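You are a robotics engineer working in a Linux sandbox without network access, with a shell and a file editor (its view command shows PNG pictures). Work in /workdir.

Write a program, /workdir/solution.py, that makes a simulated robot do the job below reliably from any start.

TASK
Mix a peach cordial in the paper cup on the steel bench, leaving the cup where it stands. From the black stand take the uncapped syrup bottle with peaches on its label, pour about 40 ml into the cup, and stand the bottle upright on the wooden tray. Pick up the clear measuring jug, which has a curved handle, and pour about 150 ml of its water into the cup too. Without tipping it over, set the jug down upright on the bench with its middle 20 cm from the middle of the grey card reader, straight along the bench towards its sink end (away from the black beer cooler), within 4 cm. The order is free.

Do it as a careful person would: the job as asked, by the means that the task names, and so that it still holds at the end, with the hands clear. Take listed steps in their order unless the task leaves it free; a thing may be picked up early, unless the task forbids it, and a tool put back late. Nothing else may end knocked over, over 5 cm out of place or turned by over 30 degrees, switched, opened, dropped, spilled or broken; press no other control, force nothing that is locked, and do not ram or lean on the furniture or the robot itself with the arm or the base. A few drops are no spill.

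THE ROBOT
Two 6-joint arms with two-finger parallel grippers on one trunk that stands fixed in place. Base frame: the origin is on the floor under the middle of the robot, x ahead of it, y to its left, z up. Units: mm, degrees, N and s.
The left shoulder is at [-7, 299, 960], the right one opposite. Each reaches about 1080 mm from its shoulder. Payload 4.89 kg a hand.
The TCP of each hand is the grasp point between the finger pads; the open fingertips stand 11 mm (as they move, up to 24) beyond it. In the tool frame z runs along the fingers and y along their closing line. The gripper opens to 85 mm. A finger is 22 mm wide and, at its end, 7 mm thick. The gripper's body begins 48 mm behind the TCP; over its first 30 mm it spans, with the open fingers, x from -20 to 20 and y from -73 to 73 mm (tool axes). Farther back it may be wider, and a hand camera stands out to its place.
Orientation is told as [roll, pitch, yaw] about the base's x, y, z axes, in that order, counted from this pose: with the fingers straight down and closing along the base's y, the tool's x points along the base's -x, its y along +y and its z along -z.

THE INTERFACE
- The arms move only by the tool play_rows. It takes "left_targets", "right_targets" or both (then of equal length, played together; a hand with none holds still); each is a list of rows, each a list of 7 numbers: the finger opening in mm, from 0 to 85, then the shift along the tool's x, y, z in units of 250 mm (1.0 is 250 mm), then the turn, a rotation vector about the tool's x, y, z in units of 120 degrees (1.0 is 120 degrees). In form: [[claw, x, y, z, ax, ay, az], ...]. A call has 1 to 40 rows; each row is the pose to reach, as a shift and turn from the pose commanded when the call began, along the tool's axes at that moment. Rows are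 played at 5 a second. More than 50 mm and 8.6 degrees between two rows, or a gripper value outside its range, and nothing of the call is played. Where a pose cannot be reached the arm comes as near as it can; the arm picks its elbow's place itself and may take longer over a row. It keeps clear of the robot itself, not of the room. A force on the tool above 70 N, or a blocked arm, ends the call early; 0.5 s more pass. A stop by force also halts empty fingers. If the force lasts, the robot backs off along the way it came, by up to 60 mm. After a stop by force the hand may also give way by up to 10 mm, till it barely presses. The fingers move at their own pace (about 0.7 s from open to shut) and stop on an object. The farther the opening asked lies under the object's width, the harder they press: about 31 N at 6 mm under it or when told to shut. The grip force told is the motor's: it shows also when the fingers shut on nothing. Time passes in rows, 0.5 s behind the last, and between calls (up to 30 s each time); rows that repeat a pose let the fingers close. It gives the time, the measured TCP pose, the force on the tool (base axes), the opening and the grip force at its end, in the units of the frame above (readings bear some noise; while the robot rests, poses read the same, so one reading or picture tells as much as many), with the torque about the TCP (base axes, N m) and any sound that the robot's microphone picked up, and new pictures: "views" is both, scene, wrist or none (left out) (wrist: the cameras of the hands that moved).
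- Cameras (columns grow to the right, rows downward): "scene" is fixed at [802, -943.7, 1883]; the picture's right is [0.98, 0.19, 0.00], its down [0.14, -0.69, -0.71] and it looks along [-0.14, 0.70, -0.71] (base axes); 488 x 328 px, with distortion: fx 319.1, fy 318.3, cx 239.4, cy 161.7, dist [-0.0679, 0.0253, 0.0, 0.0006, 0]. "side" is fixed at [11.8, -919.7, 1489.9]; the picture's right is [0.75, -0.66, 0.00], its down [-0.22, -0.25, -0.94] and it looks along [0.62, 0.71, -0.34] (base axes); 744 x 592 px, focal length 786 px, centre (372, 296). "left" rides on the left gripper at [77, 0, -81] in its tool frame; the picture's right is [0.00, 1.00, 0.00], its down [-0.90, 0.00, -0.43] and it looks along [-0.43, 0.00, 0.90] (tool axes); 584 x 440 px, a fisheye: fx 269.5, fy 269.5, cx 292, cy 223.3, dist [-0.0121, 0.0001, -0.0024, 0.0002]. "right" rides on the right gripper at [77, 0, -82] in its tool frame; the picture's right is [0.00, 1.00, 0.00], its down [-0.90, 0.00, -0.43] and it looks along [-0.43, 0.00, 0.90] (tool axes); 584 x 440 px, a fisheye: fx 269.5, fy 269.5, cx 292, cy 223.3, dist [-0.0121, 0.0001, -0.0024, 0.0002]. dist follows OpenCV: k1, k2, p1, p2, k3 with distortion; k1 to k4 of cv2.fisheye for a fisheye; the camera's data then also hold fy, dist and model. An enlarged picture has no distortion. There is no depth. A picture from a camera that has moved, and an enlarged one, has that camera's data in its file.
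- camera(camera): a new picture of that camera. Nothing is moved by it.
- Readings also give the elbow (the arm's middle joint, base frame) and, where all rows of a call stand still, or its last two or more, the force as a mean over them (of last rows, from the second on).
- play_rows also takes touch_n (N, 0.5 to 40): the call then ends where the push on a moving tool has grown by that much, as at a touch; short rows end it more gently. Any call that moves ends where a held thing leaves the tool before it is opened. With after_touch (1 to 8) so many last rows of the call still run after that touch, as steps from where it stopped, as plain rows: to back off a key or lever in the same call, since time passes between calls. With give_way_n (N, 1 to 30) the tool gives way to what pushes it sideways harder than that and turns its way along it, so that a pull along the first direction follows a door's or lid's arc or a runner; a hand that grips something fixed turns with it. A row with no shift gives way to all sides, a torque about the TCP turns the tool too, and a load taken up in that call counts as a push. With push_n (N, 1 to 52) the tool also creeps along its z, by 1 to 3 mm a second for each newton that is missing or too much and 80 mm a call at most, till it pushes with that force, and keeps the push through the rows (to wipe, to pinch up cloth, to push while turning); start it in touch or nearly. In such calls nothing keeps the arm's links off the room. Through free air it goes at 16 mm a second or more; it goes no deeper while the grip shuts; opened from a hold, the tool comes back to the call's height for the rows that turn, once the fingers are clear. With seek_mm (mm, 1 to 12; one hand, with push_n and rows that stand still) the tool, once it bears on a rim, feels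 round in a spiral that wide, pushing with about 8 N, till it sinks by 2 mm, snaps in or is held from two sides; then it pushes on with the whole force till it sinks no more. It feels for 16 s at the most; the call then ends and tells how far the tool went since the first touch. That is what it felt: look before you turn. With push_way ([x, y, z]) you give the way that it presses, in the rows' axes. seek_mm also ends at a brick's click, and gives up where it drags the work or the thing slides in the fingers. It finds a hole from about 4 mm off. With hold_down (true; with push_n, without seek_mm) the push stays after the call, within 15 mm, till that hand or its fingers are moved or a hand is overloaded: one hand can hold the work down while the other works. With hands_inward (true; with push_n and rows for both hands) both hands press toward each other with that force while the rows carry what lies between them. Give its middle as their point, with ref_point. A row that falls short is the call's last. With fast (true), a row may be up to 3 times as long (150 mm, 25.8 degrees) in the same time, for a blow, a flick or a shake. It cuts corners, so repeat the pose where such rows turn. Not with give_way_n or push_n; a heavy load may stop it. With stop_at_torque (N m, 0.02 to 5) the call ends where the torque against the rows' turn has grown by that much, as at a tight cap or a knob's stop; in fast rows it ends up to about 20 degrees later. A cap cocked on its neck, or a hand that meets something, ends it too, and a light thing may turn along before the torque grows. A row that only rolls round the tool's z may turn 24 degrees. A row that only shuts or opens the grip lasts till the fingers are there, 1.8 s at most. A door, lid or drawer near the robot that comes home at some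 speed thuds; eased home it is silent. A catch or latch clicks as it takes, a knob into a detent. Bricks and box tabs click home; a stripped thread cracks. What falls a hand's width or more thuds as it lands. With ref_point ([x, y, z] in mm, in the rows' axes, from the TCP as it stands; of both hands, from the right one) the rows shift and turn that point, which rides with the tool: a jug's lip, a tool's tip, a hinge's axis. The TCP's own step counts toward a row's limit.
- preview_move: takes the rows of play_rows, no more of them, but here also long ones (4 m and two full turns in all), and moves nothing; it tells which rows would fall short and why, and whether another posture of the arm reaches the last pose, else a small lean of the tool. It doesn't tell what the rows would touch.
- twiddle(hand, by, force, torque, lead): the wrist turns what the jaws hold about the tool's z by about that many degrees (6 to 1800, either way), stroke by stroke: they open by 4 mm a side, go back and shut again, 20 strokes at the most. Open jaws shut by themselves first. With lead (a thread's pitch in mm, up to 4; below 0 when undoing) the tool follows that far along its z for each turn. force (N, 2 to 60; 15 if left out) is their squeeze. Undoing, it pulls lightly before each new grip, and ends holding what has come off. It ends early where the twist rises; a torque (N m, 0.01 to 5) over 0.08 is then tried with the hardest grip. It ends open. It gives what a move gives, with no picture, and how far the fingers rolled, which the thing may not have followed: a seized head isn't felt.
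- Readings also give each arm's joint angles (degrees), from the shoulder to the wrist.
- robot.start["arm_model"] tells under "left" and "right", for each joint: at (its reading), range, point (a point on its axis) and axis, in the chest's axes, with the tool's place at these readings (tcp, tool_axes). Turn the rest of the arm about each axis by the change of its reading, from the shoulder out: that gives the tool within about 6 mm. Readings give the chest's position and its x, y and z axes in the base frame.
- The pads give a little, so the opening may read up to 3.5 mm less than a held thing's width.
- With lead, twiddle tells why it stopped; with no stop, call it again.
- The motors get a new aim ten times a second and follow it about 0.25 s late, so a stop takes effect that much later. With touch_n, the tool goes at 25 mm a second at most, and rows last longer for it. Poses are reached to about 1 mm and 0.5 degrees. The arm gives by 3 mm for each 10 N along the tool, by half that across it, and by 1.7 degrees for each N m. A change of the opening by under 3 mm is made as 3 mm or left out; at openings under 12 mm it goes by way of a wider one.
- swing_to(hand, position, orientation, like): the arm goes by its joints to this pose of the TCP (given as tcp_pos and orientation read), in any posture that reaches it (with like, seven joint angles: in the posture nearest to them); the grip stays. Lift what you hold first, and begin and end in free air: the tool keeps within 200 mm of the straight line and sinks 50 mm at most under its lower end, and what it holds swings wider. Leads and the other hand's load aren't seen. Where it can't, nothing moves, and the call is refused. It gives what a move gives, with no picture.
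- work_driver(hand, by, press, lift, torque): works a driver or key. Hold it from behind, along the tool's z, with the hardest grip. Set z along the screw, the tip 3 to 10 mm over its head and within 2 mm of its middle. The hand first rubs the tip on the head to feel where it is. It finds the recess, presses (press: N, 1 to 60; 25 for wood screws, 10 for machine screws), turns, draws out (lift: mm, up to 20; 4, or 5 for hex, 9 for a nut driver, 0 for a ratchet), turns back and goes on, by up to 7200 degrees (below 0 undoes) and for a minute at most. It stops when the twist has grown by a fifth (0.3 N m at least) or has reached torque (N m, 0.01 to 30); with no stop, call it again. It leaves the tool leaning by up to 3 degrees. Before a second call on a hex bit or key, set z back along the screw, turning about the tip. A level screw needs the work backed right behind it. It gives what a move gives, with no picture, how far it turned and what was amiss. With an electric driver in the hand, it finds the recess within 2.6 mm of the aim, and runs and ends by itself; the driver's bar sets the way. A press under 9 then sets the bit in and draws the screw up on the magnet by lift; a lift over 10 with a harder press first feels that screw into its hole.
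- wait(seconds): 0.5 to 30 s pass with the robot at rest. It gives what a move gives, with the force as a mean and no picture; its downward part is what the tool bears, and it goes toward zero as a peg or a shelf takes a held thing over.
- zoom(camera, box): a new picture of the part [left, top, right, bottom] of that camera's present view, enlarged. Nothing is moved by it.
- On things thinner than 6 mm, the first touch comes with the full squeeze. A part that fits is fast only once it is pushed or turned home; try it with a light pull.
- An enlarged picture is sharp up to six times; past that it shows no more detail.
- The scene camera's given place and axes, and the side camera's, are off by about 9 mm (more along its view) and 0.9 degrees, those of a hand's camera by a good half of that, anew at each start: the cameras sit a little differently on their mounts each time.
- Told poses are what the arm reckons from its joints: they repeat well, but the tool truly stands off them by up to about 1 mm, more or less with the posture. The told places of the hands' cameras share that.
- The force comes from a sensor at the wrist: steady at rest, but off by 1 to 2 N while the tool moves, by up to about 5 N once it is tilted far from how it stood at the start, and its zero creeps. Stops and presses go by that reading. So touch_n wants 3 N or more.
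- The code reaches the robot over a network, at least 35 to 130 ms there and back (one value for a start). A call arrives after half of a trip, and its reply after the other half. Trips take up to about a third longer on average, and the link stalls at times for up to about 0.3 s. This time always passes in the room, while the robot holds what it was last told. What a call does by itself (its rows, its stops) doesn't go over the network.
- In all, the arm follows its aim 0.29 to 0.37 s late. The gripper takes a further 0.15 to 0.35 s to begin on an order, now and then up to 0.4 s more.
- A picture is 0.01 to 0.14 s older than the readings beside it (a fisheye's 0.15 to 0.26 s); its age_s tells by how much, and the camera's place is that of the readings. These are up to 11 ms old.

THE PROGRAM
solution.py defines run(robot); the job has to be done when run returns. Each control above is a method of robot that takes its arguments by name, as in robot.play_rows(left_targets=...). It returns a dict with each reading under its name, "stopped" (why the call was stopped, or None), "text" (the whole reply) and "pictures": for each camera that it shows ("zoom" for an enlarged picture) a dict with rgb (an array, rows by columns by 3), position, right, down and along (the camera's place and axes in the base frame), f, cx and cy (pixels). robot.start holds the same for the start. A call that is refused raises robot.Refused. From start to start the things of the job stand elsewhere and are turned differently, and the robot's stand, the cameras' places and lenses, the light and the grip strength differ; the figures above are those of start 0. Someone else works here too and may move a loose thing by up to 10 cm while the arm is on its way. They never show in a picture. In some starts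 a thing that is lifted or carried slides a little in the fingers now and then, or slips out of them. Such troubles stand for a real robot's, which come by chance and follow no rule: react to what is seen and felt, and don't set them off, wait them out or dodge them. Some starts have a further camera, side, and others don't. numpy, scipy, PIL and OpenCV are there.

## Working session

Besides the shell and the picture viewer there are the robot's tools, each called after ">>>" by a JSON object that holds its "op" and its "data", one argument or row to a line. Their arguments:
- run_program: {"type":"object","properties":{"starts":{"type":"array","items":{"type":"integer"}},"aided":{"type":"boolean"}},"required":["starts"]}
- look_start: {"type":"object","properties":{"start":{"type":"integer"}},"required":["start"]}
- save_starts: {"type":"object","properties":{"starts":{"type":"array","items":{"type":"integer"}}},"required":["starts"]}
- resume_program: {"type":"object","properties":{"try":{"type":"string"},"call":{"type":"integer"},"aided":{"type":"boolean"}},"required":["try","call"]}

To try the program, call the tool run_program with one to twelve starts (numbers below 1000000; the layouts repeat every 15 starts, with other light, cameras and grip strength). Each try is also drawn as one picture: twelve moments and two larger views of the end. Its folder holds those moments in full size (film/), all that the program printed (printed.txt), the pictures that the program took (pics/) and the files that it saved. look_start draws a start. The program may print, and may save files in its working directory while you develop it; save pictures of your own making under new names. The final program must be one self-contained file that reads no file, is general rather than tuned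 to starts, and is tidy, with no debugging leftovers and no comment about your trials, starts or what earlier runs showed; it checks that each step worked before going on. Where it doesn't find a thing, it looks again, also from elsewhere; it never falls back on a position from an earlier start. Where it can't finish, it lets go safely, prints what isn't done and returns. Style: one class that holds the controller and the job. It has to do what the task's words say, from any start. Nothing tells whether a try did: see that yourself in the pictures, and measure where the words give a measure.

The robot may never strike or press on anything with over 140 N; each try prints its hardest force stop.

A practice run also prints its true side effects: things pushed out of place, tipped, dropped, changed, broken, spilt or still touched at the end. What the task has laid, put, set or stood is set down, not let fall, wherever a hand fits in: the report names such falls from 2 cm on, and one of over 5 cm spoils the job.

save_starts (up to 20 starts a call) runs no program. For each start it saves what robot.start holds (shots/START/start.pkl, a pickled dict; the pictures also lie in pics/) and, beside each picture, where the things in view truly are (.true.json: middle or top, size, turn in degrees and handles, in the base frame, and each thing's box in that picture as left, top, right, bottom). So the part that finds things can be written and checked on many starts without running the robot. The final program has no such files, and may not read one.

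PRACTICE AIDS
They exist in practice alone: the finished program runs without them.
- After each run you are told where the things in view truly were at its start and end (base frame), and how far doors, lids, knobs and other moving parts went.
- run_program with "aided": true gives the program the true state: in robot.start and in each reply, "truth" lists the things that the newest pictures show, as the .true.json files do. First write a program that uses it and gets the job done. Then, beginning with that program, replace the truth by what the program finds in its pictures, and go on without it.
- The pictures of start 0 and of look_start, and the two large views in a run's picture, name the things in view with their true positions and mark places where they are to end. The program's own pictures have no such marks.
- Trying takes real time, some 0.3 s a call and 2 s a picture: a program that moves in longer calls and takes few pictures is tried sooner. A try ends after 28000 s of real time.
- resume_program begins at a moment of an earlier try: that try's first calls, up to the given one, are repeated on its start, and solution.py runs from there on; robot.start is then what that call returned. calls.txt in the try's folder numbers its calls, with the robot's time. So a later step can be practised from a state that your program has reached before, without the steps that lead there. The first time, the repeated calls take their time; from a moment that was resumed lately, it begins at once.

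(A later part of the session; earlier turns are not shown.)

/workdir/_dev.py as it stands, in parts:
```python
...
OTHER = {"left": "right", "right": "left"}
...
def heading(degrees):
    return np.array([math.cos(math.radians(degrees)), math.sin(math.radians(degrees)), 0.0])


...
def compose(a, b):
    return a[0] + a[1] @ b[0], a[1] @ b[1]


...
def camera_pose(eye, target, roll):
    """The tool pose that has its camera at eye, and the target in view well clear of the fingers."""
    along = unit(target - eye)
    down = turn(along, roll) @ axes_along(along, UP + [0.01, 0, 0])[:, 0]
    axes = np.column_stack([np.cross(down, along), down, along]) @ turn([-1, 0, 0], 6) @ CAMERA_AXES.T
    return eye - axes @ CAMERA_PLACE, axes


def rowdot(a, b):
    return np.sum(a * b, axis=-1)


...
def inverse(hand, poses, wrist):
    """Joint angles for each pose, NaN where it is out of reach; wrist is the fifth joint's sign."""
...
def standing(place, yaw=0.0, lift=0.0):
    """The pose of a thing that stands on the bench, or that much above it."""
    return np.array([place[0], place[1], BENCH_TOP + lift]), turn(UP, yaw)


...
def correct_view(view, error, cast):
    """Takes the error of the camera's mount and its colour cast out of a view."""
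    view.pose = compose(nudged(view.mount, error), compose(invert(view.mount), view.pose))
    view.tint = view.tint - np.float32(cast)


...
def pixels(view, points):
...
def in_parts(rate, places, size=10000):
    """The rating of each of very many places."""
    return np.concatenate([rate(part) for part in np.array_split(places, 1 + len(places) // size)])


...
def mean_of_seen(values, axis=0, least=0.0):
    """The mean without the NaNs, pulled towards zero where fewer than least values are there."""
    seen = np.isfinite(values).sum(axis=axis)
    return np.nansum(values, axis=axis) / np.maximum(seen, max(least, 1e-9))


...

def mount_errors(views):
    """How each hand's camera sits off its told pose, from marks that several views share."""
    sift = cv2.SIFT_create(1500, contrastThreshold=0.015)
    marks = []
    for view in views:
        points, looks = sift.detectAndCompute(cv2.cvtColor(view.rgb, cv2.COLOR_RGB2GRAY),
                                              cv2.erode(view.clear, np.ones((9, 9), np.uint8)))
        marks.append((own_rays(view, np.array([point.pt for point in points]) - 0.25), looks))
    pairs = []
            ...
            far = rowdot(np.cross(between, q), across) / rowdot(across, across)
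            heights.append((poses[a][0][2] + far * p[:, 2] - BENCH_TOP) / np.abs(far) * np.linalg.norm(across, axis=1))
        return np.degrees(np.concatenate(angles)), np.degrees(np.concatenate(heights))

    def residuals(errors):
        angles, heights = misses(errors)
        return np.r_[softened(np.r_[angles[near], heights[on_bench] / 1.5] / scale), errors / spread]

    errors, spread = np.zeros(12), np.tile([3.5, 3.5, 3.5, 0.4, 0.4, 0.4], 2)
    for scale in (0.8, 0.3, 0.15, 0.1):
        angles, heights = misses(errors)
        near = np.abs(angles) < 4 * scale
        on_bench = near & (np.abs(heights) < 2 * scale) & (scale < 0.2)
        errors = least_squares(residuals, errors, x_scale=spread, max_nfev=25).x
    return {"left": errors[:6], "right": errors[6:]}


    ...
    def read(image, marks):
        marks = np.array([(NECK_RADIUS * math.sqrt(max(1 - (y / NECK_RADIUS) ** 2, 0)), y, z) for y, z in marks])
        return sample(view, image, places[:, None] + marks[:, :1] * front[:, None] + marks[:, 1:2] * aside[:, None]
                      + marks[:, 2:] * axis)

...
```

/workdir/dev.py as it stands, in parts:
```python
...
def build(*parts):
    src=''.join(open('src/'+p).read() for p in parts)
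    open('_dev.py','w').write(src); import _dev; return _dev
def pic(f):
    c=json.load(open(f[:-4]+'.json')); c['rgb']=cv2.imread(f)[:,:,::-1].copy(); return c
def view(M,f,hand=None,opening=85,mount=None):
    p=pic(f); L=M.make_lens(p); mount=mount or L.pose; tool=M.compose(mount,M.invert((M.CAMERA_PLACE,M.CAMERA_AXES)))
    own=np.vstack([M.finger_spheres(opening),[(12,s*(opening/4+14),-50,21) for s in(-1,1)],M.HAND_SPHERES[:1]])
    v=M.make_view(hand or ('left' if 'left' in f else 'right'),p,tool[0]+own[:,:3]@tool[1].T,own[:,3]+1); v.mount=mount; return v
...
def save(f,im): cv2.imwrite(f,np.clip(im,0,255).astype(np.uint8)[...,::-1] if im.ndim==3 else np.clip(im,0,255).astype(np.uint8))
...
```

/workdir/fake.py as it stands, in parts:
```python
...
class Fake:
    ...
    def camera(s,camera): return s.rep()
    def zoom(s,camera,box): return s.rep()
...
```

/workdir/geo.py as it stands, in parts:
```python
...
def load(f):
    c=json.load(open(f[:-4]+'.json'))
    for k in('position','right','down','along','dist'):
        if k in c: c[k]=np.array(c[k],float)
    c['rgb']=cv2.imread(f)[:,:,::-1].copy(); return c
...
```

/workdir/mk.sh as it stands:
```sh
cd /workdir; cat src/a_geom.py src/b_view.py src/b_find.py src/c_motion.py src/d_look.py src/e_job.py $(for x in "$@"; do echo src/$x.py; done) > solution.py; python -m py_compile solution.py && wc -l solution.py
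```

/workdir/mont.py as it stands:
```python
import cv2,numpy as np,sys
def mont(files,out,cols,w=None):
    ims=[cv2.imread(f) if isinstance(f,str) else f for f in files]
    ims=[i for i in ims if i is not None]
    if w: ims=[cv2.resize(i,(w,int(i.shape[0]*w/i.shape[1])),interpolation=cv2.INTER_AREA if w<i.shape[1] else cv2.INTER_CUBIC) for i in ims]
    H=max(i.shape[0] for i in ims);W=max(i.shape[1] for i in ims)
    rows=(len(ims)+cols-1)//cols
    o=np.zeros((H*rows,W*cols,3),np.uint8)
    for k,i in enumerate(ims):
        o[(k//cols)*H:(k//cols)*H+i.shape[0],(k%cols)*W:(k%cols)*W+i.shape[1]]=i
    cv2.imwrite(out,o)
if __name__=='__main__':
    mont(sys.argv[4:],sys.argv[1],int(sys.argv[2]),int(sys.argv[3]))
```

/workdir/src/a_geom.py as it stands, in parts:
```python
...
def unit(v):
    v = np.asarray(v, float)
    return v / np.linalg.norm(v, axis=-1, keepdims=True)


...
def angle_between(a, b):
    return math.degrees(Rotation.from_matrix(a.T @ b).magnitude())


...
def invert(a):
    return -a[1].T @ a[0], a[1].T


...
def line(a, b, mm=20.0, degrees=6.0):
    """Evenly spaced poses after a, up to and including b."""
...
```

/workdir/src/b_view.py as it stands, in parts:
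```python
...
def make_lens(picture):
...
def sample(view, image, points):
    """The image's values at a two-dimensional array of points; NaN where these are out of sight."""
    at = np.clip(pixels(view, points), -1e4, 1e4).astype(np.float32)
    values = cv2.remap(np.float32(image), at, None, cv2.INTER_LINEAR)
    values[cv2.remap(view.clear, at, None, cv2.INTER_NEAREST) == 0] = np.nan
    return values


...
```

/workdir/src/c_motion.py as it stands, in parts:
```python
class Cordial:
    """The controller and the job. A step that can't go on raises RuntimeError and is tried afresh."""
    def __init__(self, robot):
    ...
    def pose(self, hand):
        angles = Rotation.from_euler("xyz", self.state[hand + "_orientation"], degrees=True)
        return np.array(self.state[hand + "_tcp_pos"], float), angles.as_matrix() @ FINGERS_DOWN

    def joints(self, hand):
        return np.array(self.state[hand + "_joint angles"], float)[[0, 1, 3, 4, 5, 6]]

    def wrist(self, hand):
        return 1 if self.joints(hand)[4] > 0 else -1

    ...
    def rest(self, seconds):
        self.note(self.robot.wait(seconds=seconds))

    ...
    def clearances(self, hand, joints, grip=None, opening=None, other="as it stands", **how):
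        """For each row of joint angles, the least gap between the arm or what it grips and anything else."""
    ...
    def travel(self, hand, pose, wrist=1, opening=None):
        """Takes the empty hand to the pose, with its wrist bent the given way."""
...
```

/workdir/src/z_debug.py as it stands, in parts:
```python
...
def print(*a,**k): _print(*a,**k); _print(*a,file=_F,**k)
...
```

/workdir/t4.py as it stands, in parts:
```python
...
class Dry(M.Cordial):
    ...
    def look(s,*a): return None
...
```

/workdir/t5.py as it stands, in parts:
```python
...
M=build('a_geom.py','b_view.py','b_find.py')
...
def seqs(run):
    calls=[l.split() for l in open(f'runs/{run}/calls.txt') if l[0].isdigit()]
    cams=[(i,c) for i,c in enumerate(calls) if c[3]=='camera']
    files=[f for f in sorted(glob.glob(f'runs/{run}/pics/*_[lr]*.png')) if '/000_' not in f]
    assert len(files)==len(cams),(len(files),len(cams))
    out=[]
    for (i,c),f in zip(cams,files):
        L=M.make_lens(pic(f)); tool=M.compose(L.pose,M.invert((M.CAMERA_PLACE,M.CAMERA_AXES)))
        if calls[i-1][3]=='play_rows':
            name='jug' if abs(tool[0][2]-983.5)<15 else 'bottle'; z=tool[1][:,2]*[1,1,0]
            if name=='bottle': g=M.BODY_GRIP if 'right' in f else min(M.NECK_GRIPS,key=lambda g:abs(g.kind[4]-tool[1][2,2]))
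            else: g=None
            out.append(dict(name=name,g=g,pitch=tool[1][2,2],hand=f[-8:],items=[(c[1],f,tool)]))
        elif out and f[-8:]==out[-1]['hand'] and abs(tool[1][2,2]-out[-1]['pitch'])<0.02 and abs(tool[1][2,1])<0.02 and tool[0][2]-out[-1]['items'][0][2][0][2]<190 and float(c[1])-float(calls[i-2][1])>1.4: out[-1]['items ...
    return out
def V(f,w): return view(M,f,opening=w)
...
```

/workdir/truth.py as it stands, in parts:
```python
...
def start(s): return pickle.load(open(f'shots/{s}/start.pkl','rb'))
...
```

View /workdir/v/m.png

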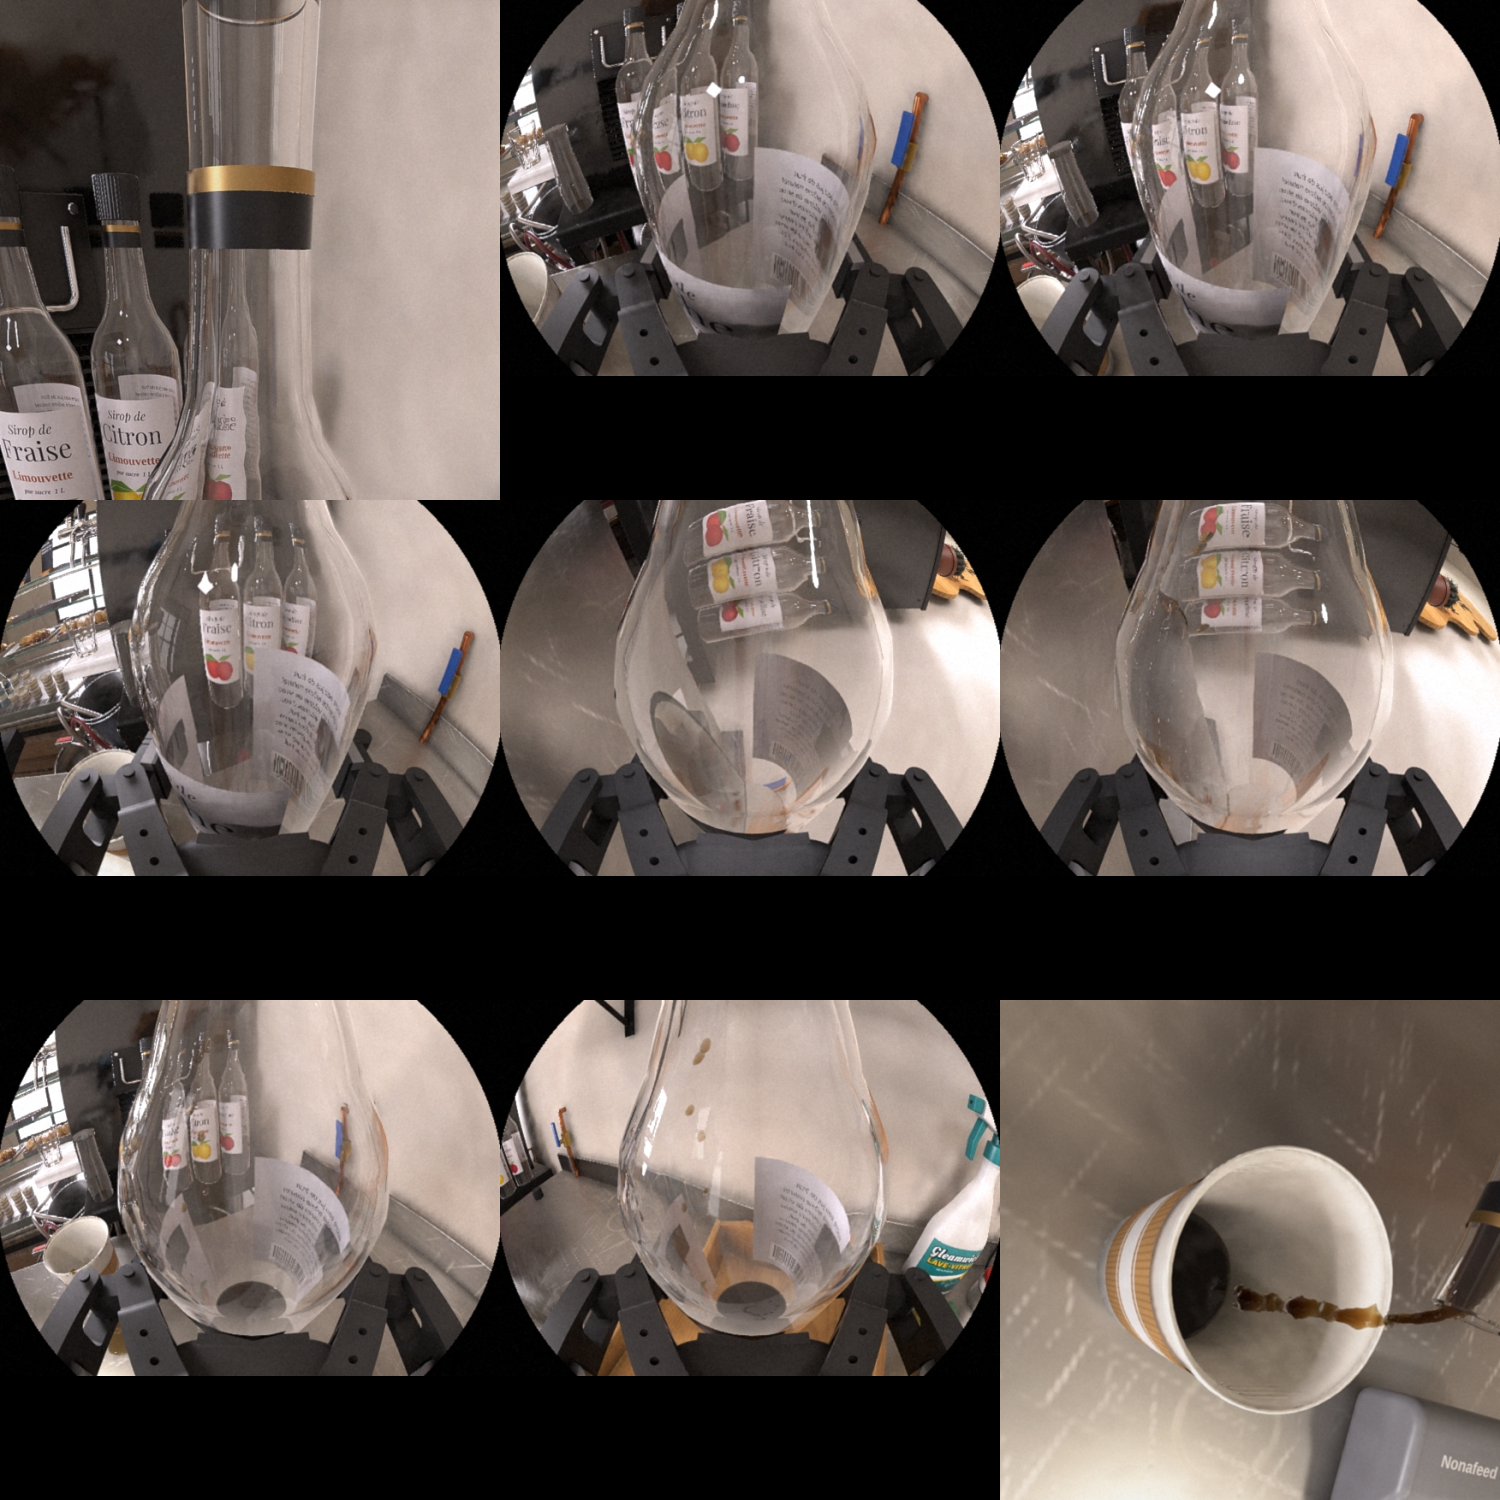

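```bash
cd /workdir && cat > t9.py <<'EOF'
import sys; sys.argv=['x']
from t5 import *
from mont import mont
ims=[]
for run,k,idx in (('021_start34',1,(0,6,10)),('021_start15',1,(0,4,-1))):
    q=seqs(run)[k]; print(q['name'],[i[0] for i in q['items']])
    ims+=[q['items'][i][1] for i in idx]
mont(ims,'v/m.png',3,480)
EOF
python t9.py
```

```text
bottle ['163.2', '166.5', '183.8', '246.0', '253.6', '261.1', '268.7', '277.1', '284.4', '291.7', '299.4']
bottle ['152.5', '155.7', '173.1', '229.5', '237.0', '244.1', '251.3', '258.6', '266.0', '273.2', '280.3', '286.0', '289.4']
```

View /workdir/v/m.png

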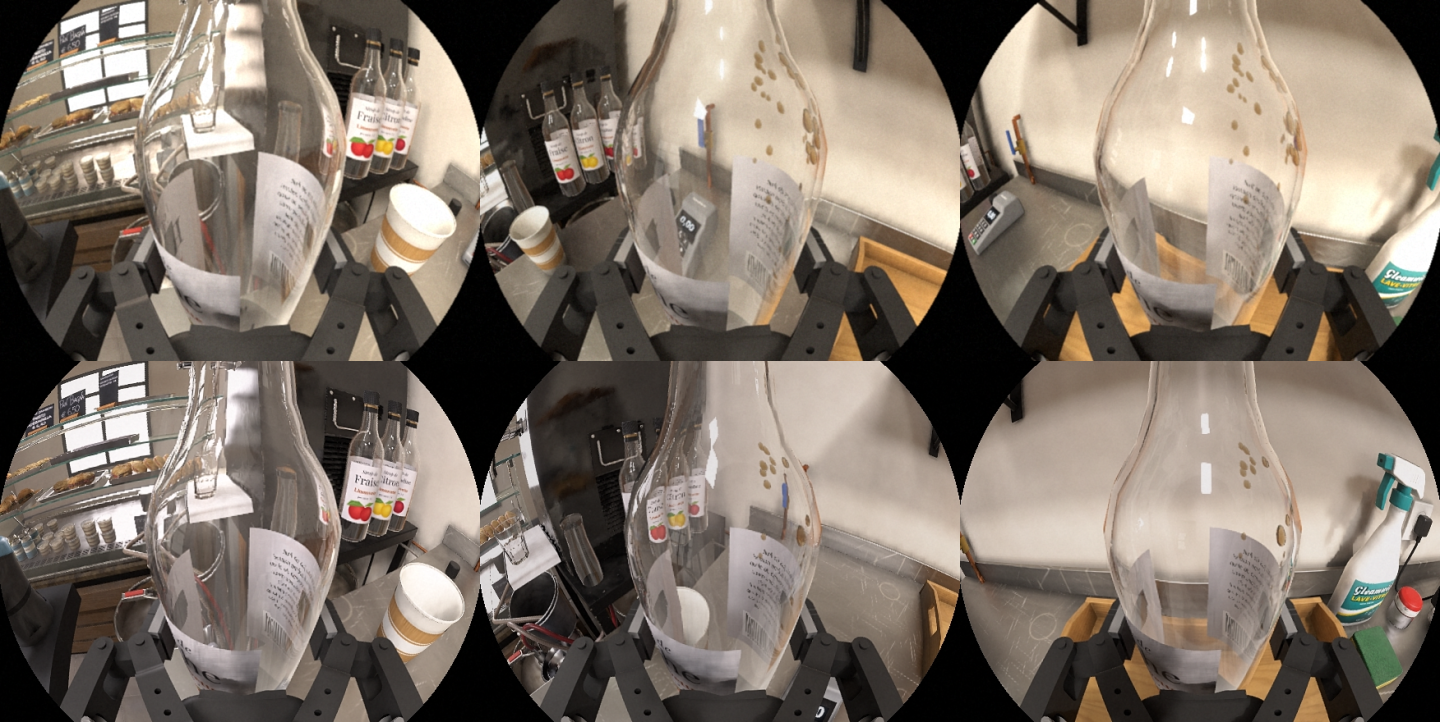

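```bash
cd /workdir && cat > t10.py <<'EOF'
import sys; sys.argv=['x']
from t5 import *
from mont import mont
from scipy.interpolate import PchipInterpolator
PZ=[0,170,185,200,215,230,245,265,290,316]; PR=[38,38,37.5,34,27.5,21,17.5,15.5,14.5,14.5]
def outline(eye,PZ,PR,z):
    f=PchipInterpolator(PZ,PR); r,s=f(z),f(z,1); d=np.hypot(*eye[:2]); c=(r-s*(z-eye[2]))/d
    a=np.arctan2(eye[1],eye[0])+np.array([[1],[-1]])*np.arccos(np.where(abs(c)<1,c,np.nan))
    return np.stack([r*np.cos(a),r*np.sin(a),z+0*a],-1)
def draw(v,pose,PZ,PR):
    eye=(v.pose[0]-pose[0])@pose[1]; z=np.arange(20,310,10.)
    at=M.pixels(v,pose[0]+outline(eye,PZ,PR,z)@pose[1].T); im=v.rgb[...,::-1].copy()
    for side in at:
        for p,zz in zip(side,z):
            if np.isfinite(p).all(): cv2.circle(im,tuple(int(round(x)) for x in p),2,(0,0,255) if zz%50 else (0,255,0),-1)
    return im
if __name__=='__main__':
  ims=[]
  for run,k,idx in (('021_start34',0,(1,-1)),('021_start15',0,(1,)),('021_start15',1,(-1,)),('021_start26',1,(-1,)),('021_start21',1,(-1,))):
    q=seqs(run)[k]; w=31 if 'left' in q['hand'] else 75
    for i in idx:
        t,f,tool=q['items'][i]; ims.append(draw(V(f,w),M.compose(tool,q['g'].in_tool),PZ,PR))
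  mont(ims,'v/m.png',3,584)
EOF
python t10.py
```

```text
(no output)
```

View /workdir/v/m.png

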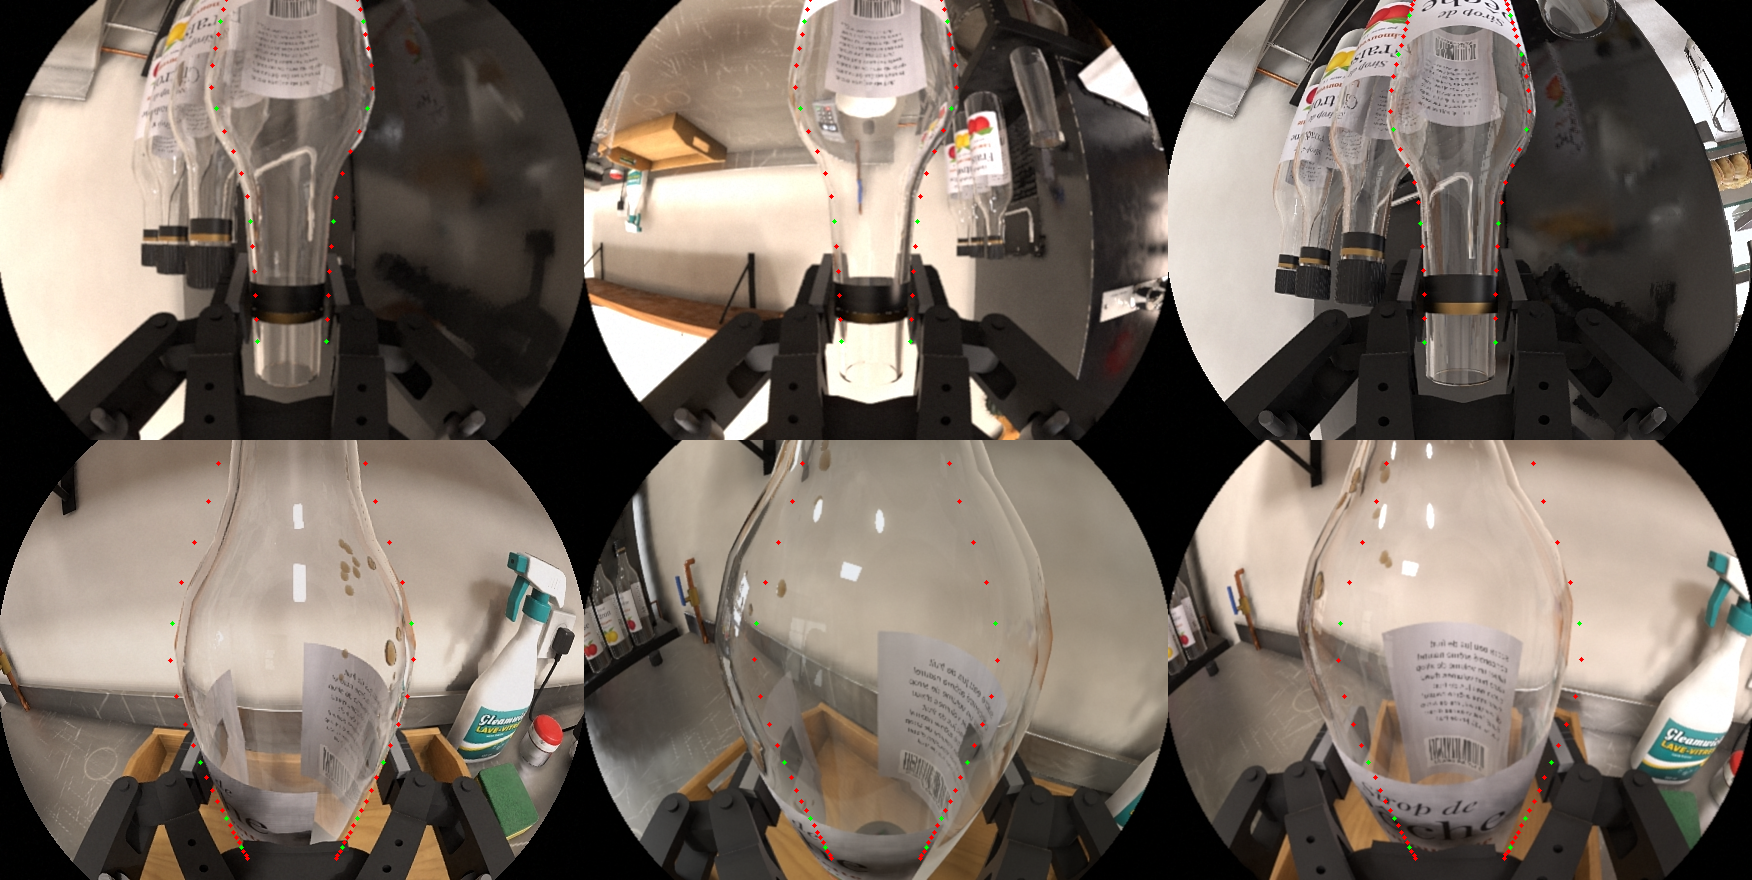

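```bash
cd /workdir && cat > t11.py <<'EOF'
from dev import *
M=build('a_geom.py','b_view.py','b_find.py')
from scipy.spatial.transform import Rotation
for d in sorted(glob.glob('shots/*'),key=lambda d:int(d.split('/')[1]))[:16]:
    s=pickle.load(open(d+'/start.pkl','rb')); o=[]
    for h in('left','right'):
        T=(np.array(s[h+'_tcp_pos']),Rotation.from_euler('xyz',s[h+'_orientation'],degrees=True).as_matrix()@M.FINGERS_DOWN)
        L=M.make_lens(s['pictures'][h]); P=M.compose(M.invert(T),L.pose)
        o+=[P[0],round(M.angle_between(P[1],M.CAMERA_AXES),1),L.focal[0].round(),L.centre]
    print(d,*o)
for r in ('021_start15','021_start26','021_start21'):
    c=json.load(open(f'runs/{r}/pics/000_right.json')); print(r,c['f'],c['cx'],c['cy'],c['dist'])
EOF
python t11.py; grep -h "IN HAND\|picked bottle r" runs/021_start{15,26,21}/log.txt
```

```text
shots/0 [ 77.1  -1.  -81. ] 0.1 270.0 [291.5 222.8] [ 76.5   1.  -82. ] 0.1 270.0 [291.5 222.8]
shots/1 [ 77.    0.8 -81.2] 0.1 270.0 [291.5 222.8] [ 76.9  -0.8 -81.9] 0.1 270.0 [291.5 222.8]
shots/2 [ 76.3  -0.2 -81. ] 0.1 270.0 [291.5 222.8] [ 77.4   0.5 -81.6] 0.1 270.0 [291.5 222.8]
shots/3 [ 77.1  -0.8 -81.1] 0.1 270.0 [291.5 222.8] [ 76.6   0.5 -81.7] 0.1 270.0 [291.5 222.8]
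shots/4 [ 77.1  -0.9 -80.9] 0.1 270.0 [291.5 222.8] [ 76.6   0.7 -82.1] 0.1 270.0 [291.5 222.8]
shots/5 [ 77.    0.9 -80.7] 0.1 270.0 [291.5 222.8] [ 77.2  -1.1 -82.1] 0.2 270.0 [291.5 222.8]
shots/6 [ 76.5   0.4 -81.2] 0.1 270.0 [291.5 222.8] [ 77.2  -0.7 -81.7] 0.0 270.0 [291.5 222.8]
shots/7 [ 77.6   0.6 -80.5] 0.1 270.0 [291.5 222.8] [ 76.5  -0.5 -82.2] 0.1 270.0 [291.5 222.8]
shots/8 [ 76.2  -0.1 -80.7] 0.1 270.0 [291.5 222.8] [ 77.7   0.8 -81.7] 0.2 270.0 [291.5 222.8]
shots/9 [ 75.9  -0.3 -80.9] 0.1 270.0 [291.5 222.8] [ 78.    0.4 -81.9] 0.1 270.0 [291.5 222.8]
shots/10 [ 76.4  -0.9 -80.8] 0.1 270.0 [291.5 222.8] [ 76.7   1.  -81.9] 0.1 270.0 [291.5 222.8]
shots/11 [ 77.   -0.8 -81. ] 0.0 270.0 [291.5 222.8] [ 76.7   0.7 -81.9] 0.1 270.0 [291.5 222.8]
shots/12 [ 77.   -1.2 -80.6] 0.1 270.0 [291.5 222.8] [ 76.3   0.8 -82. ] 0.1 270.0 [291.5 222.8]
shots/13 [ 78.    0.2 -80.9] 0.1 270.0 [291.5 222.8] [ 76.2  -0.5 -82.1] 0.1 270.0 [291.5 222.8]
shots/14 [ 77.6  -0.6 -80.8] 0.0 270.0 [291.5 222.8] [ 75.7   0.4 -82. ] 0.1 270.0 [291.5 222.8]
shots/15 [ 77.4  -1.  -80.6] 0.1 270.0 [291.5 222.8] [ 76.    0.5 -82.2] 0.1 270.0 [291.5 222.8]
021_start15 269.5 292.0 223.3 [-0.0121, 0.0001, -0.0024, 0.0002]
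021_start26 269.5 292.0 223.3 [-0.0121, 0.0001, -0.0024, 0.0002]
021_start21 269.5 292.0 223.3 [-0.0121, 0.0001, -0.0024, 0.0002]
[156] picked bottle right w 74.4 N 6.9
[207] IN HAND bottle [ 0.5  0.3 23.5] tilt 89 told 89 z 142 w 74.4
[235] IN HAND bottle [ 0.2  0.3 -0.3] tilt 0 told 0 z 78 w 74.4
[290] IN HAND bottle [-0.5  0.4  7.5] tilt 0 told 0 z 39 w 74.4
[388] IN HAND jug [ 1.7 -1.4 -3.5] tilt 3 told 0 z 29 w 9.6
[159] picked bottle right w 74.5 N 6.8
[487] IN HAND jug [ 2.3 -0.  -3.3] tilt 2 told 0 z 29 w 9.7
[153] picked bottle right w 76.0 N 6.6
[338] IN HAND jug [ 1.6 -2.7 -2.5] tilt 3 told 0 z 29 w 10.0
```

```bash
cd /workdir && grep -E "^[0-9]+ 29[0-9]\." runs/021_start26/calls.txt; cat > src/x_prof.py <<'EOF'

def run(robot):
    c = Cordial.__new__(Cordial)
    robot.start.setdefault("pictures", {})
    for h in OTHER:
        robot.start["pictures"][h] = robot.camera(camera=h)["pictures"][h]
    c.__init__(robot)
    c.room = (np.array([411., 237, 0]), np.eye(3))
    c.things = dict(bottle=standing((961, -475), 0, 9), jug=standing((550, -470)), cup=standing((616, 80)))
    t = np.array([961, -475, 1130.])
    best = []
    for side in range(120, 241, 10):
        for roll in range(0, 360, 30):
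            p = camera_pose(t + 380 * heading(side), t, roll)
            q = inverse("right", [p], c.wrist("right"))
            best.append((c.clearances("right", q)[0] - 0.02 * np.abs(np.nan_to_num(q) - c.joints("right")).sum(), len(best), p))
    c.travel("right", max(best)[2], c.wrist("right"))
    c.rest(1)
    c.look("right", t, 110)
EOF
sh mk.sh x_prof
```

```text
169 291.3 s play_rows
170 292.4 s wait
171 292.5 s camera
172 294.9 s play_rows
173 296.0 s wait
174 296.1 s zoom
1757 solution.py
```

>>> {"op": "resume_program", "data": {
  "try": "021_start26",
  "call": 174
}}

```text
start 26: the program ran to its end; ended at 306 s after 6 calls; force stops 0; side effects: none; picture: runs/023_start26/film.png
truly, at the start (base frame, mm): peach syrup bottle middle [766.0, 381.0, 1058.0], turned -48.0 degrees; paper cup middle [616.0, 80.0, 956.0], turned 104.0 degrees; serving tray top [960.0, -475.0, 909.0], turned -90.0 degrees; measuring jug middle [565.0, -470.0, 972.0], turned 5.0 degrees; steel work bench top [770.0, -510.0, 900.0], turned -90.0 degrees; card reader enter key middle [555.0, -245.0, 925.0], slid to -0.0 (shut 0.0, open 2.0); card reader nine key middle [572.0, -245.0, 928.0], slid to -0.0 (shut 0.0, open 2.0); card reader zero key middle [555.0, -229.0, 925.0], slid to -0.0 (shut 0.0, open 2.0); card reader six key middle [588.0, -245.0, 931.0], slid to -0.0 (shut 0.0, open 2.0); card reader eight key middle [572.0, -229.0, 928.0], slid to -0.0 (shut 0.0, open 2.0); card reader three key middle [604.0, -245.0, 934.0], slid to -0.0 (shut 0.0, open 2.0); card reader cancel key middle [555.0, -212.0, 925.0], slid to -0.0 (shut 0.0, open 2.0); card reader five key middle [588.0, -229.0, 931.0], slid to -0.0 (shut 0.0, open 2.0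); card reader seven key middle [572.0, -212.0, 928.0], slid to -0.0 (shut 0.0, open 2.0); card reader two key middle [604.0, -229.0, 934.0], slid to -0.0 (shut 0.0, open 2.0); card reader four key middle [588.0, -212.0, 931.0], slid to -0.0 (shut 0.0, open 2.0)
truly, at the end (base frame, mm): peach syrup bottle middle [961.0, -475.0, 1067.0], turned -110.0 degrees; paper cup middle [616.0, 80.0, 956.0], turned 104.0 degrees; serving tray top [960.0, -475.0, 909.0], turned -90.0 degrees; measuring jug middle [565.0, -470.0, 972.0], turned 5.0 degrees; steel work bench top [770.0, -510.0, 900.0], turned -90.0 degrees; card reader three key middle [604.0, -245.0, 934.0], slid to -0.0 (shut 0.0, open 2.0); card reader middle [629.0, -229.0, 926.0], turned -90.0 degrees; card reader two key middle [604.0, -229.0, 934.0], slid to -0.0 (shut 0.0, open 2.0); card reader six key middle [588.0, -245.0, 931.0], slid to -0.0 (shut 0.0, open 2.0); card reader one key middle [604.0, -212.0, 934.0], slid to -0.0 (shut 0.0, open 2.0); card reader five key middle [588.0, -229.0, 931.0], slid to -0.0 (shut 0.0, open 2.0); card reader nine key middle [572.0, -245.0, 928.0], slid to -0.0 (shut 0.0, open 2.0); card reader four key middle [588.0, -212.0, 931.0], slid to -0.0 (shut 0.0, open 2.0); card reader eight key middle [572.0, -229.0, 928.0], slid to -0.0 (shut 0.0, open 2.0); card reader enter key middle [555.0, -245.0, 925.0], slid to -0.0 (shut 0.0, open 2.0); card reader seven key middle [572.0, -212.0, 928.0], slid to -0.0 (shut 0.0, open 2.0)
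truly, parts that move: card reader enter key slides from 0 (shut) to 2 (open) mm: -0 at the start, -0 to -0 on the way, -0 at the end; card reader nine key slides from 0 (shut) to 2 (open) mm: -0 at the start, -0 to -0 on the way, -0 at the end; card reader zero key slides from 0 (shut) to 2 (open) mm: -0 at the start, -0 to -0 on the way, -0 at the end; card reader six key slides from 0 (shut) to 2 (open) mm: -0 at the start, -0 to -0 on the way, -0 at the end; card reader eight key slides from 0 (shut) to 2 (open) mm: -0 at the start, -0 to -0 on the way, -0 at the end; card reader three key slides from 0 (shut) to 2 (open) mm: -0 at the start, -0 to -0 on the way, -0 at the end; card reader cancel key slides from 0 (shut) to 2 (open) mm: -0 at the start, -0 to -0 on the way, -0 at the end; card reader five key slides from 0 (shut) to 2 (open) mm: -0 at the start, -0 to -0 on the way, -0 at the end
```

```bash
cd /workdir && cat > t12.py <<'EOF'
from dev import *
M=build('a_geom.py','b_view.py','b_find.py')
f=sorted(glob.glob('runs/023_start26/pics/*zoom.png'))[-1]; p=pic(f); L=M.make_lens(p); L.clear=np.ones(p['rgb'].shape[:2],np.uint8)
foot=np.array([961,-475,909.]); front=M.unit((L.pose[0]-foot)*[1,1,0]); a=np.cross(M.UP,front)
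ys=np.arange(-55,55,.2); zs=np.arange(325,140,-.2)
im=np.nan_to_num(M.sample(L,p['rgb'],foot+zs[:,None,None]*M.UP+ys[None,:,None]*a))
im=np.ascontiguousarray(np.clip((im-im.mean())*2+128,0,255).astype(np.uint8))
for z in range(150,321,10):
    r=int((325-z)*5); cv2.line(im,(0,r),(25,r),(255,0,0),1); cv2.putText(im,str(z),(28,r+4),0,.4,(255,0,0))
for y in range(-50,51,10): c=int((y+55)*5); im[::6,c]=(0,160,0)
save('v/m.png',im); print(L.pose[0],np.linalg.norm(L.pose[0]-foot))
EOF
python t12.py
```

```text
[ 633.  -285.1 1131.3] 439.38969036608034
```

View /workdir/v/m.png

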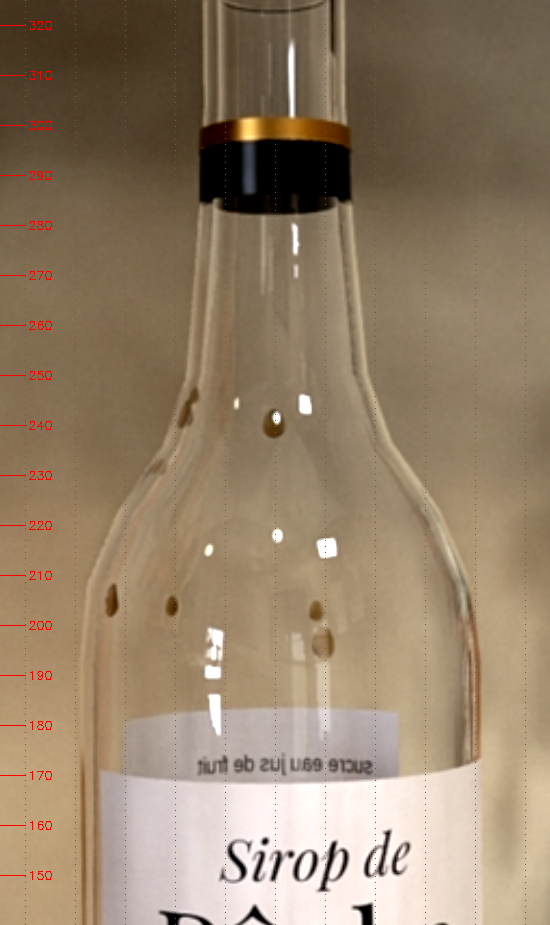

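```bash
cd /workdir && cat > t13.py <<'EOF'
from dev import *
M=build('a_geom.py','b_view.py','b_find.py')
import re
src=open('_dev.py').read()
out={}
for d in sorted(glob.glob('runs/02[01]_*')):
    fs=[f for f in sorted(glob.glob(d+'/pics/*_[lr]*.png')) if '/000_' not in f][:8]
    V=[view(M,f) for f in fs]; r=[]
    for sp in ('3.5, 3.5, 3.5','3.5, 3.5, 9.0'):
        ns={}; exec(src.replace('[3.5, 3.5, 3.5, 0.4','['+sp+', 0.4'),ns); r.append(ns['mount_errors'](V))
    out[d[5:]]=r; print(d[5:],r[0]['left'],r[0]['right'],'|',r[1]['left'][:3],r[1]['right'][:3],flush=True)
pickle.dump(out,open('v/mounts.pkl','wb'))
EOF
OMP_NUM_THREADS=1 timeout 550 python t13.py
```

```text
020_start10 [ 3.8 -0.4 -2.9 -0.4  0.  -0.1] [-0.5  3.3 -0.6  0.1 -0.4  0.1] | [ 3.8 -0.4 -2.9] [-0.5  3.3 -0.7]
020_start13 [-3.   3.   0.3  0.1 -0.3  0.5] [ 4.1 -1.1  6.7  0.1  0.8 -0. ] | [-2.9  2.8  0.4] [ 4.1 -1.3  6.8]
020_start2 [-5.3 -5.4 -6.4  0.3  0.1  0.2] [ 2.3  0.5  5.1 -0.1 -0.1  0.1] | [-5.3 -5.4 -6.4] [2.3 0.5 5.1]
020_start4 [ 4.5  1.8  7.9  0.2 -0.2  0.3] [ 2.4  3.3  4.6  0.1 -0.1 -0. ] | [4.5 1.8 8.1] [2.4 3.3 4.7]
020_start6 [ 2.   0.7  2.3 -0.1 -0.3  0.1] [ 2.3 -1.5  1.2 -0.   0.1 -0.1] | [2.  0.7 2.3] [ 2.3 -1.5  1.2]
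020_start7 [-2.8  1.5  6.7 -0.4  0.2  0.3] [ 1.   1.7 -5.1  0.3 -0.3 -0.3] | [-2.8  1.5  6.8] [ 1.1  1.7 -5.1]
020_start8 [ 2.7 -3.6 -4.   0.2 -0.6  0.3] [ 1.8  0.3 -3.1  0.6  0.   0.5] | [ 2.7 -3.6 -4. ] [ 1.8  0.3 -3.1]
020_start9 [ 1.6 -8.  -6.2  0.2 -0.4 -0.2] [-3.3 -1.1 -9.  -0.1  0.1 -0.7] | [ 1.6 -8.  -6.4] [-3.3 -1.1 -9. ]
021_start15 [-0.6  4.3  3.3 -0.2  0.2  0.1] [ 1.3 -5.4 -7.5  0.3 -0.7 -0. ] | [-0.6  4.3  3.3] [ 1.3 -5.3 -7.6]
021_start16 [-0.4 -4.5 14.9  0.4  0.3 -0.2] [ 1.   6.9  4.6 -0.2 -0.1 -0. ] | [-0.3 -4.5 15.2] [1.  6.8 4.8]
021_start17 [-3.6  3.3  2.8  0.7  0.1 -0.4] [ 4.5  5.3 -7.5  0.2  0.4 -0.4] | [-3.6  3.3  2.8] [ 4.5  5.3 -7.6]
021_start18 [ 3.4 -0.  -7.2  0.4  0.2 -0.4] [-0.4  0.2 10.1  0.1 -0.9  0.4] | [ 3.5 -0.2 -7.2] [-0.5 -0.  10.3]
021_start20 [-0.8 -3.8  5.8 -0.2 -0.4  0.8] [ 0.5 -0.2 -2.   0.1  0.1 -0.1] | [-0.8 -3.9  5.9] [ 0.6 -0.2 -2. ]
021_start21 [-4.  -2.8 -9.9 -0.1  0.  -0.4] [8.1 1.4 3.3 0.1 0.2 0.4] | [ -4.   -2.8 -10.1] [8.1 1.4 3.3]
021_start26 [  3.8   3.1 -10.2   0.1   0.3  -0.2] [ 0.3 -3.7 14.5  0.5 -0.2  0.3] | [  3.8   3.1 -10.4] [ 0.2 -3.7 14.6]
021_start27 [ 1.1 -2.6  3.5 -0.1 -0.3 -0.5] [ 0.9 -0.4 -9.9  0.4  0.4  0.5] | [ 1.1 -2.6  3.5] [  0.9  -0.4 -10. ]
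021_start29 [-0.3 -0.1  4.7  0.5  0.2  0. ] [ 1.   0.   8.9  0.3  0.1 -0.2] | [-0.2 -0.1  4.7] [ 1. -0.  9.]
021_start34 [ 1.7  3.2  0.8  0.3  0.2 -0. ] [ 1.1  2.9  0.1  0.4 -0.  -0. ] | [1.7 3.2 0.8] [1.1 2.9 0.1]
021_start38 [ 5.4  4.  -1.3  0.1 -0.3  0.7] [ 0.4  1.8  3.4  0.  -0.5 -0. ] | [ 5.4  3.9 -1.4] [0.4 1.8 3.4]
021_start4 [ 3.9  2.4  6.5  0.2 -0.2  0.3] [ 1.7  4.6  4.3  0.2 -0.1  0. ] | [3.9 2.4 6.7] [1.7 4.5 4.5]
```

```bash
cd /workdir && cat > t14.py <<'EOF'
import sys; A=sys.argv[1:]; sys.argv=['x']
from t5 import *
from mont import mont
import time
MO=pickle.load(open('v/mounts.pkl','rb'))
PROFILE=np.array([(0,38),(188,38),(203,35.6),(215.5,30),(230,21),(242,17.2),(274,14.5),(316,12.8)])
def CV(run,f,w):
    v=V(f,w); M.correct_view(v,MO[run][0][v.hand],[0,0]); return v
def grain(view):
    g=cv2.GaussianBlur(view.light,(0,0),0.9)
    gx,gy=cv2.Sobel(g,-1,1,0)/8,cv2.Sobel(g,-1,0,1)/8
    return cv2.GaussianBlur(np.dstack([gx*gx-gy*gy,2*gx*gy])/(gx*gx+gy*gy+0.012**2)[...,None],(0,0),1.3).astype(np.float32)
def scores(view,G,places,axes,z):
    r=np.interp(z,*PROFILE.T); s=(np.interp(z+4,*PROFILE.T)-np.interp(z-4,*PROFILE.T))/8
    eye=np.einsum('ni,nij->nj',view.pose[0]-places,axes)
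    d=np.hypot(eye[:,:1],eye[:,1:2]); c=np.clip((r-s*(z-eye[:,2:]))/d,-1,1); tot=[]
    for side in(1,-1):
        a=np.arctan2(eye[:,1:2],eye[:,:1])+side*np.arccos(c)
        def pts(rr): return places[:,None]+np.stack([rr*np.cos(a),rr*np.sin(a),z+0*a],-1)@axes.transpose(0,2,1)
        at=M.pixels(view,pts(r)); t=M.unit(np.gradient(at,axis=1)); n=np.stack([t[...,1]**2-t[...,0]**2,-2*t[...,0]*t[...,1]],-1)
        tot.append(M.rowdot(M.sample(view,G,pts(r-0.5))-0.7*np.maximum(0,1)*M.sample(view,G,pts(r+1.8)),n))
    return M.mean_of_seen(np.hstack(tot),1,20)
def poses(tool,g,X):
    # X: slide, pivot, shift, side
    held=M.invert(g.in_tool)[0]*[0,0,1]; P=M.compose(tool,g.in_tool)
    R=M.Rotation.from_rotvec(np.outer(X[:,1],[0,1,0]),degrees=True).as_matrix()
    pl=held+np.column_stack([X[:,2],X[:,3],0*X[:,0]])-np.einsum('nij,nj->ni',R,held+np.outer(X[:,0],M.UP))
    return P[0]+pl@P[1].T,P[1]@R
def mesh(*a): return np.stack(np.meshgrid(*a,indexing='ij'),-1).reshape(-1,len(a)).astype(float)
def fit(view,tool,g):
    G=grain(view); z=np.arange(110,272,4.)
    X=mesh(np.arange(-3,45,3),np.arange(-14,14.1,2),np.arange(-9,9.1,1.5),[-1,0,1])
    f=lambda X:M.in_parts(lambda x:scores(view,G,*poses(tool,g,x),z),X,2000)
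    S=f(X); x=X[S.argmax()]; X2=x+mesh(np.arange(-3,3.1,1),np.arange(-2,2.1,1),np.arange(-1.5,1.6,.5),[-.7,0,.7]); S2=f(X2); x=X2[S2.argmax()]
    return x,S2.max(),S[np.abs(X[:,0]-x[0])>8].max()
if __name__=='__main__':
  for run in A:
    for q in seqs(run):
        if q['name']=='jug': continue
        w=31 if 'left' in q['hand'] else 75; o=[]; t0=time.time()
        for t,f,tool in q['items']:
            x,s,s2=fit(CV(run,f,w),tool,q['g']); o.append('%s:%.0f,%.0f,%.0f(%.0f/%.0f)'%(t.split('.')[0],*x[:3],s*100,s2*100))
        print(run,w,*o,round((time.time()-t0)/len(o),1),flush=True)
EOF
OMP_NUM_THREADS=1 timeout 550 python t14.py 021_start16 021_start34 021_start15 020_start7
```

```text
021_start16 31 79:-4,1,-3(75/45) 82:-4,2,0(73/52) 92:-4,2,-0(75/50) 99:-5,4,-3(44/31) 106:1,4,-4(46/36) 0.4
021_start16 75 155:1,-3,-3(66/31) 159:2,-7,-0(65/31) 173:-1,1,-6(64/38) 232:7,-9,-10(72/29) 239:8,-10,-10(73/43) 247:12,-12,-9(55/37) 254:11,-10,-9(52/35) 261:9,-7,-10(52/36) 0.4
021_start34 31 82:-3,2,-2(74/50) 86:-3,2,-2(69/47) 95:-1,0,-6(69/42) 103:-2,3,0(57/36) 110:-2,2,-2(64/39) 113:-2,1,-4(67/42) 0.4
021_start34 75 163:-1,0,-1(83/45) 166:0,0,-2(81/42) 183:-1,4,-4(80/52) 246:2,-4,2(76/41) 253:0,1,-3(72/42) 261:0,6,-7(65/36) 268:1,3,-5(70/28) 277:0,4,-4(74/42) 284:1,2,-4(80/35) 291:1,2,-4(74/34) 299:3,-2,-2(71/37) 0.4
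021_start15 31 77:-5,-2,-7(58/42) 80:-5,-1,-4(62/40) 89:-3,2,1(73/55) 97:-4,1,0(60/50) 104:-4,1,0(69/56) 107:-5,3,4(68/58) 0.4
021_start15 75 152:-1,6,-9(69/47) 155:-1,2,-3(77/43) 173:-1,1,-2(65/45) 229:-1,-1,-1(63/39) 237:0,4,-6(73/32) 244:-2,4,-6(74/38) 251:-1,3,-5(71/40) 258:-1,2,-4(71/36) 266:-2,2,-3(74/36) 273:-1,3,-5(80/37) 280:-1,2,-3(73/31) 286:-1,1,-3(74/38) 289:-2,3,-4(72/47) 0.4
020_start7 31 80:-3,2,-1(69/43) 83:-4,2,-0(68/41) 91:-4,-1,-8(61/42) 98:-3,2,-1(65/46) 106:0,1,-4(65/37) 112:0,2,-2(76/42) 0.4
020_start7 75 160:-2,6,-6(69/30) 163:21,4,-4(66/37) 176:27,1,-2(69/42) 0.4
020_start7 75 205:-1,0,-2(65/35) 208:-3,1,-1(65/38) 219:-1,1,-1(67/35) 223:-2,2,-3(73/38) 280:-1,3,-4(73/31) 288:1,-3,0(73/28) 295:-2,0,-1(76/37) 302:-2,0,-0(81/38) 310:0,-3,2(67/30) 317:-1,0,-2(67/36) 320:-1,0,-2(66/35) 0.5
```

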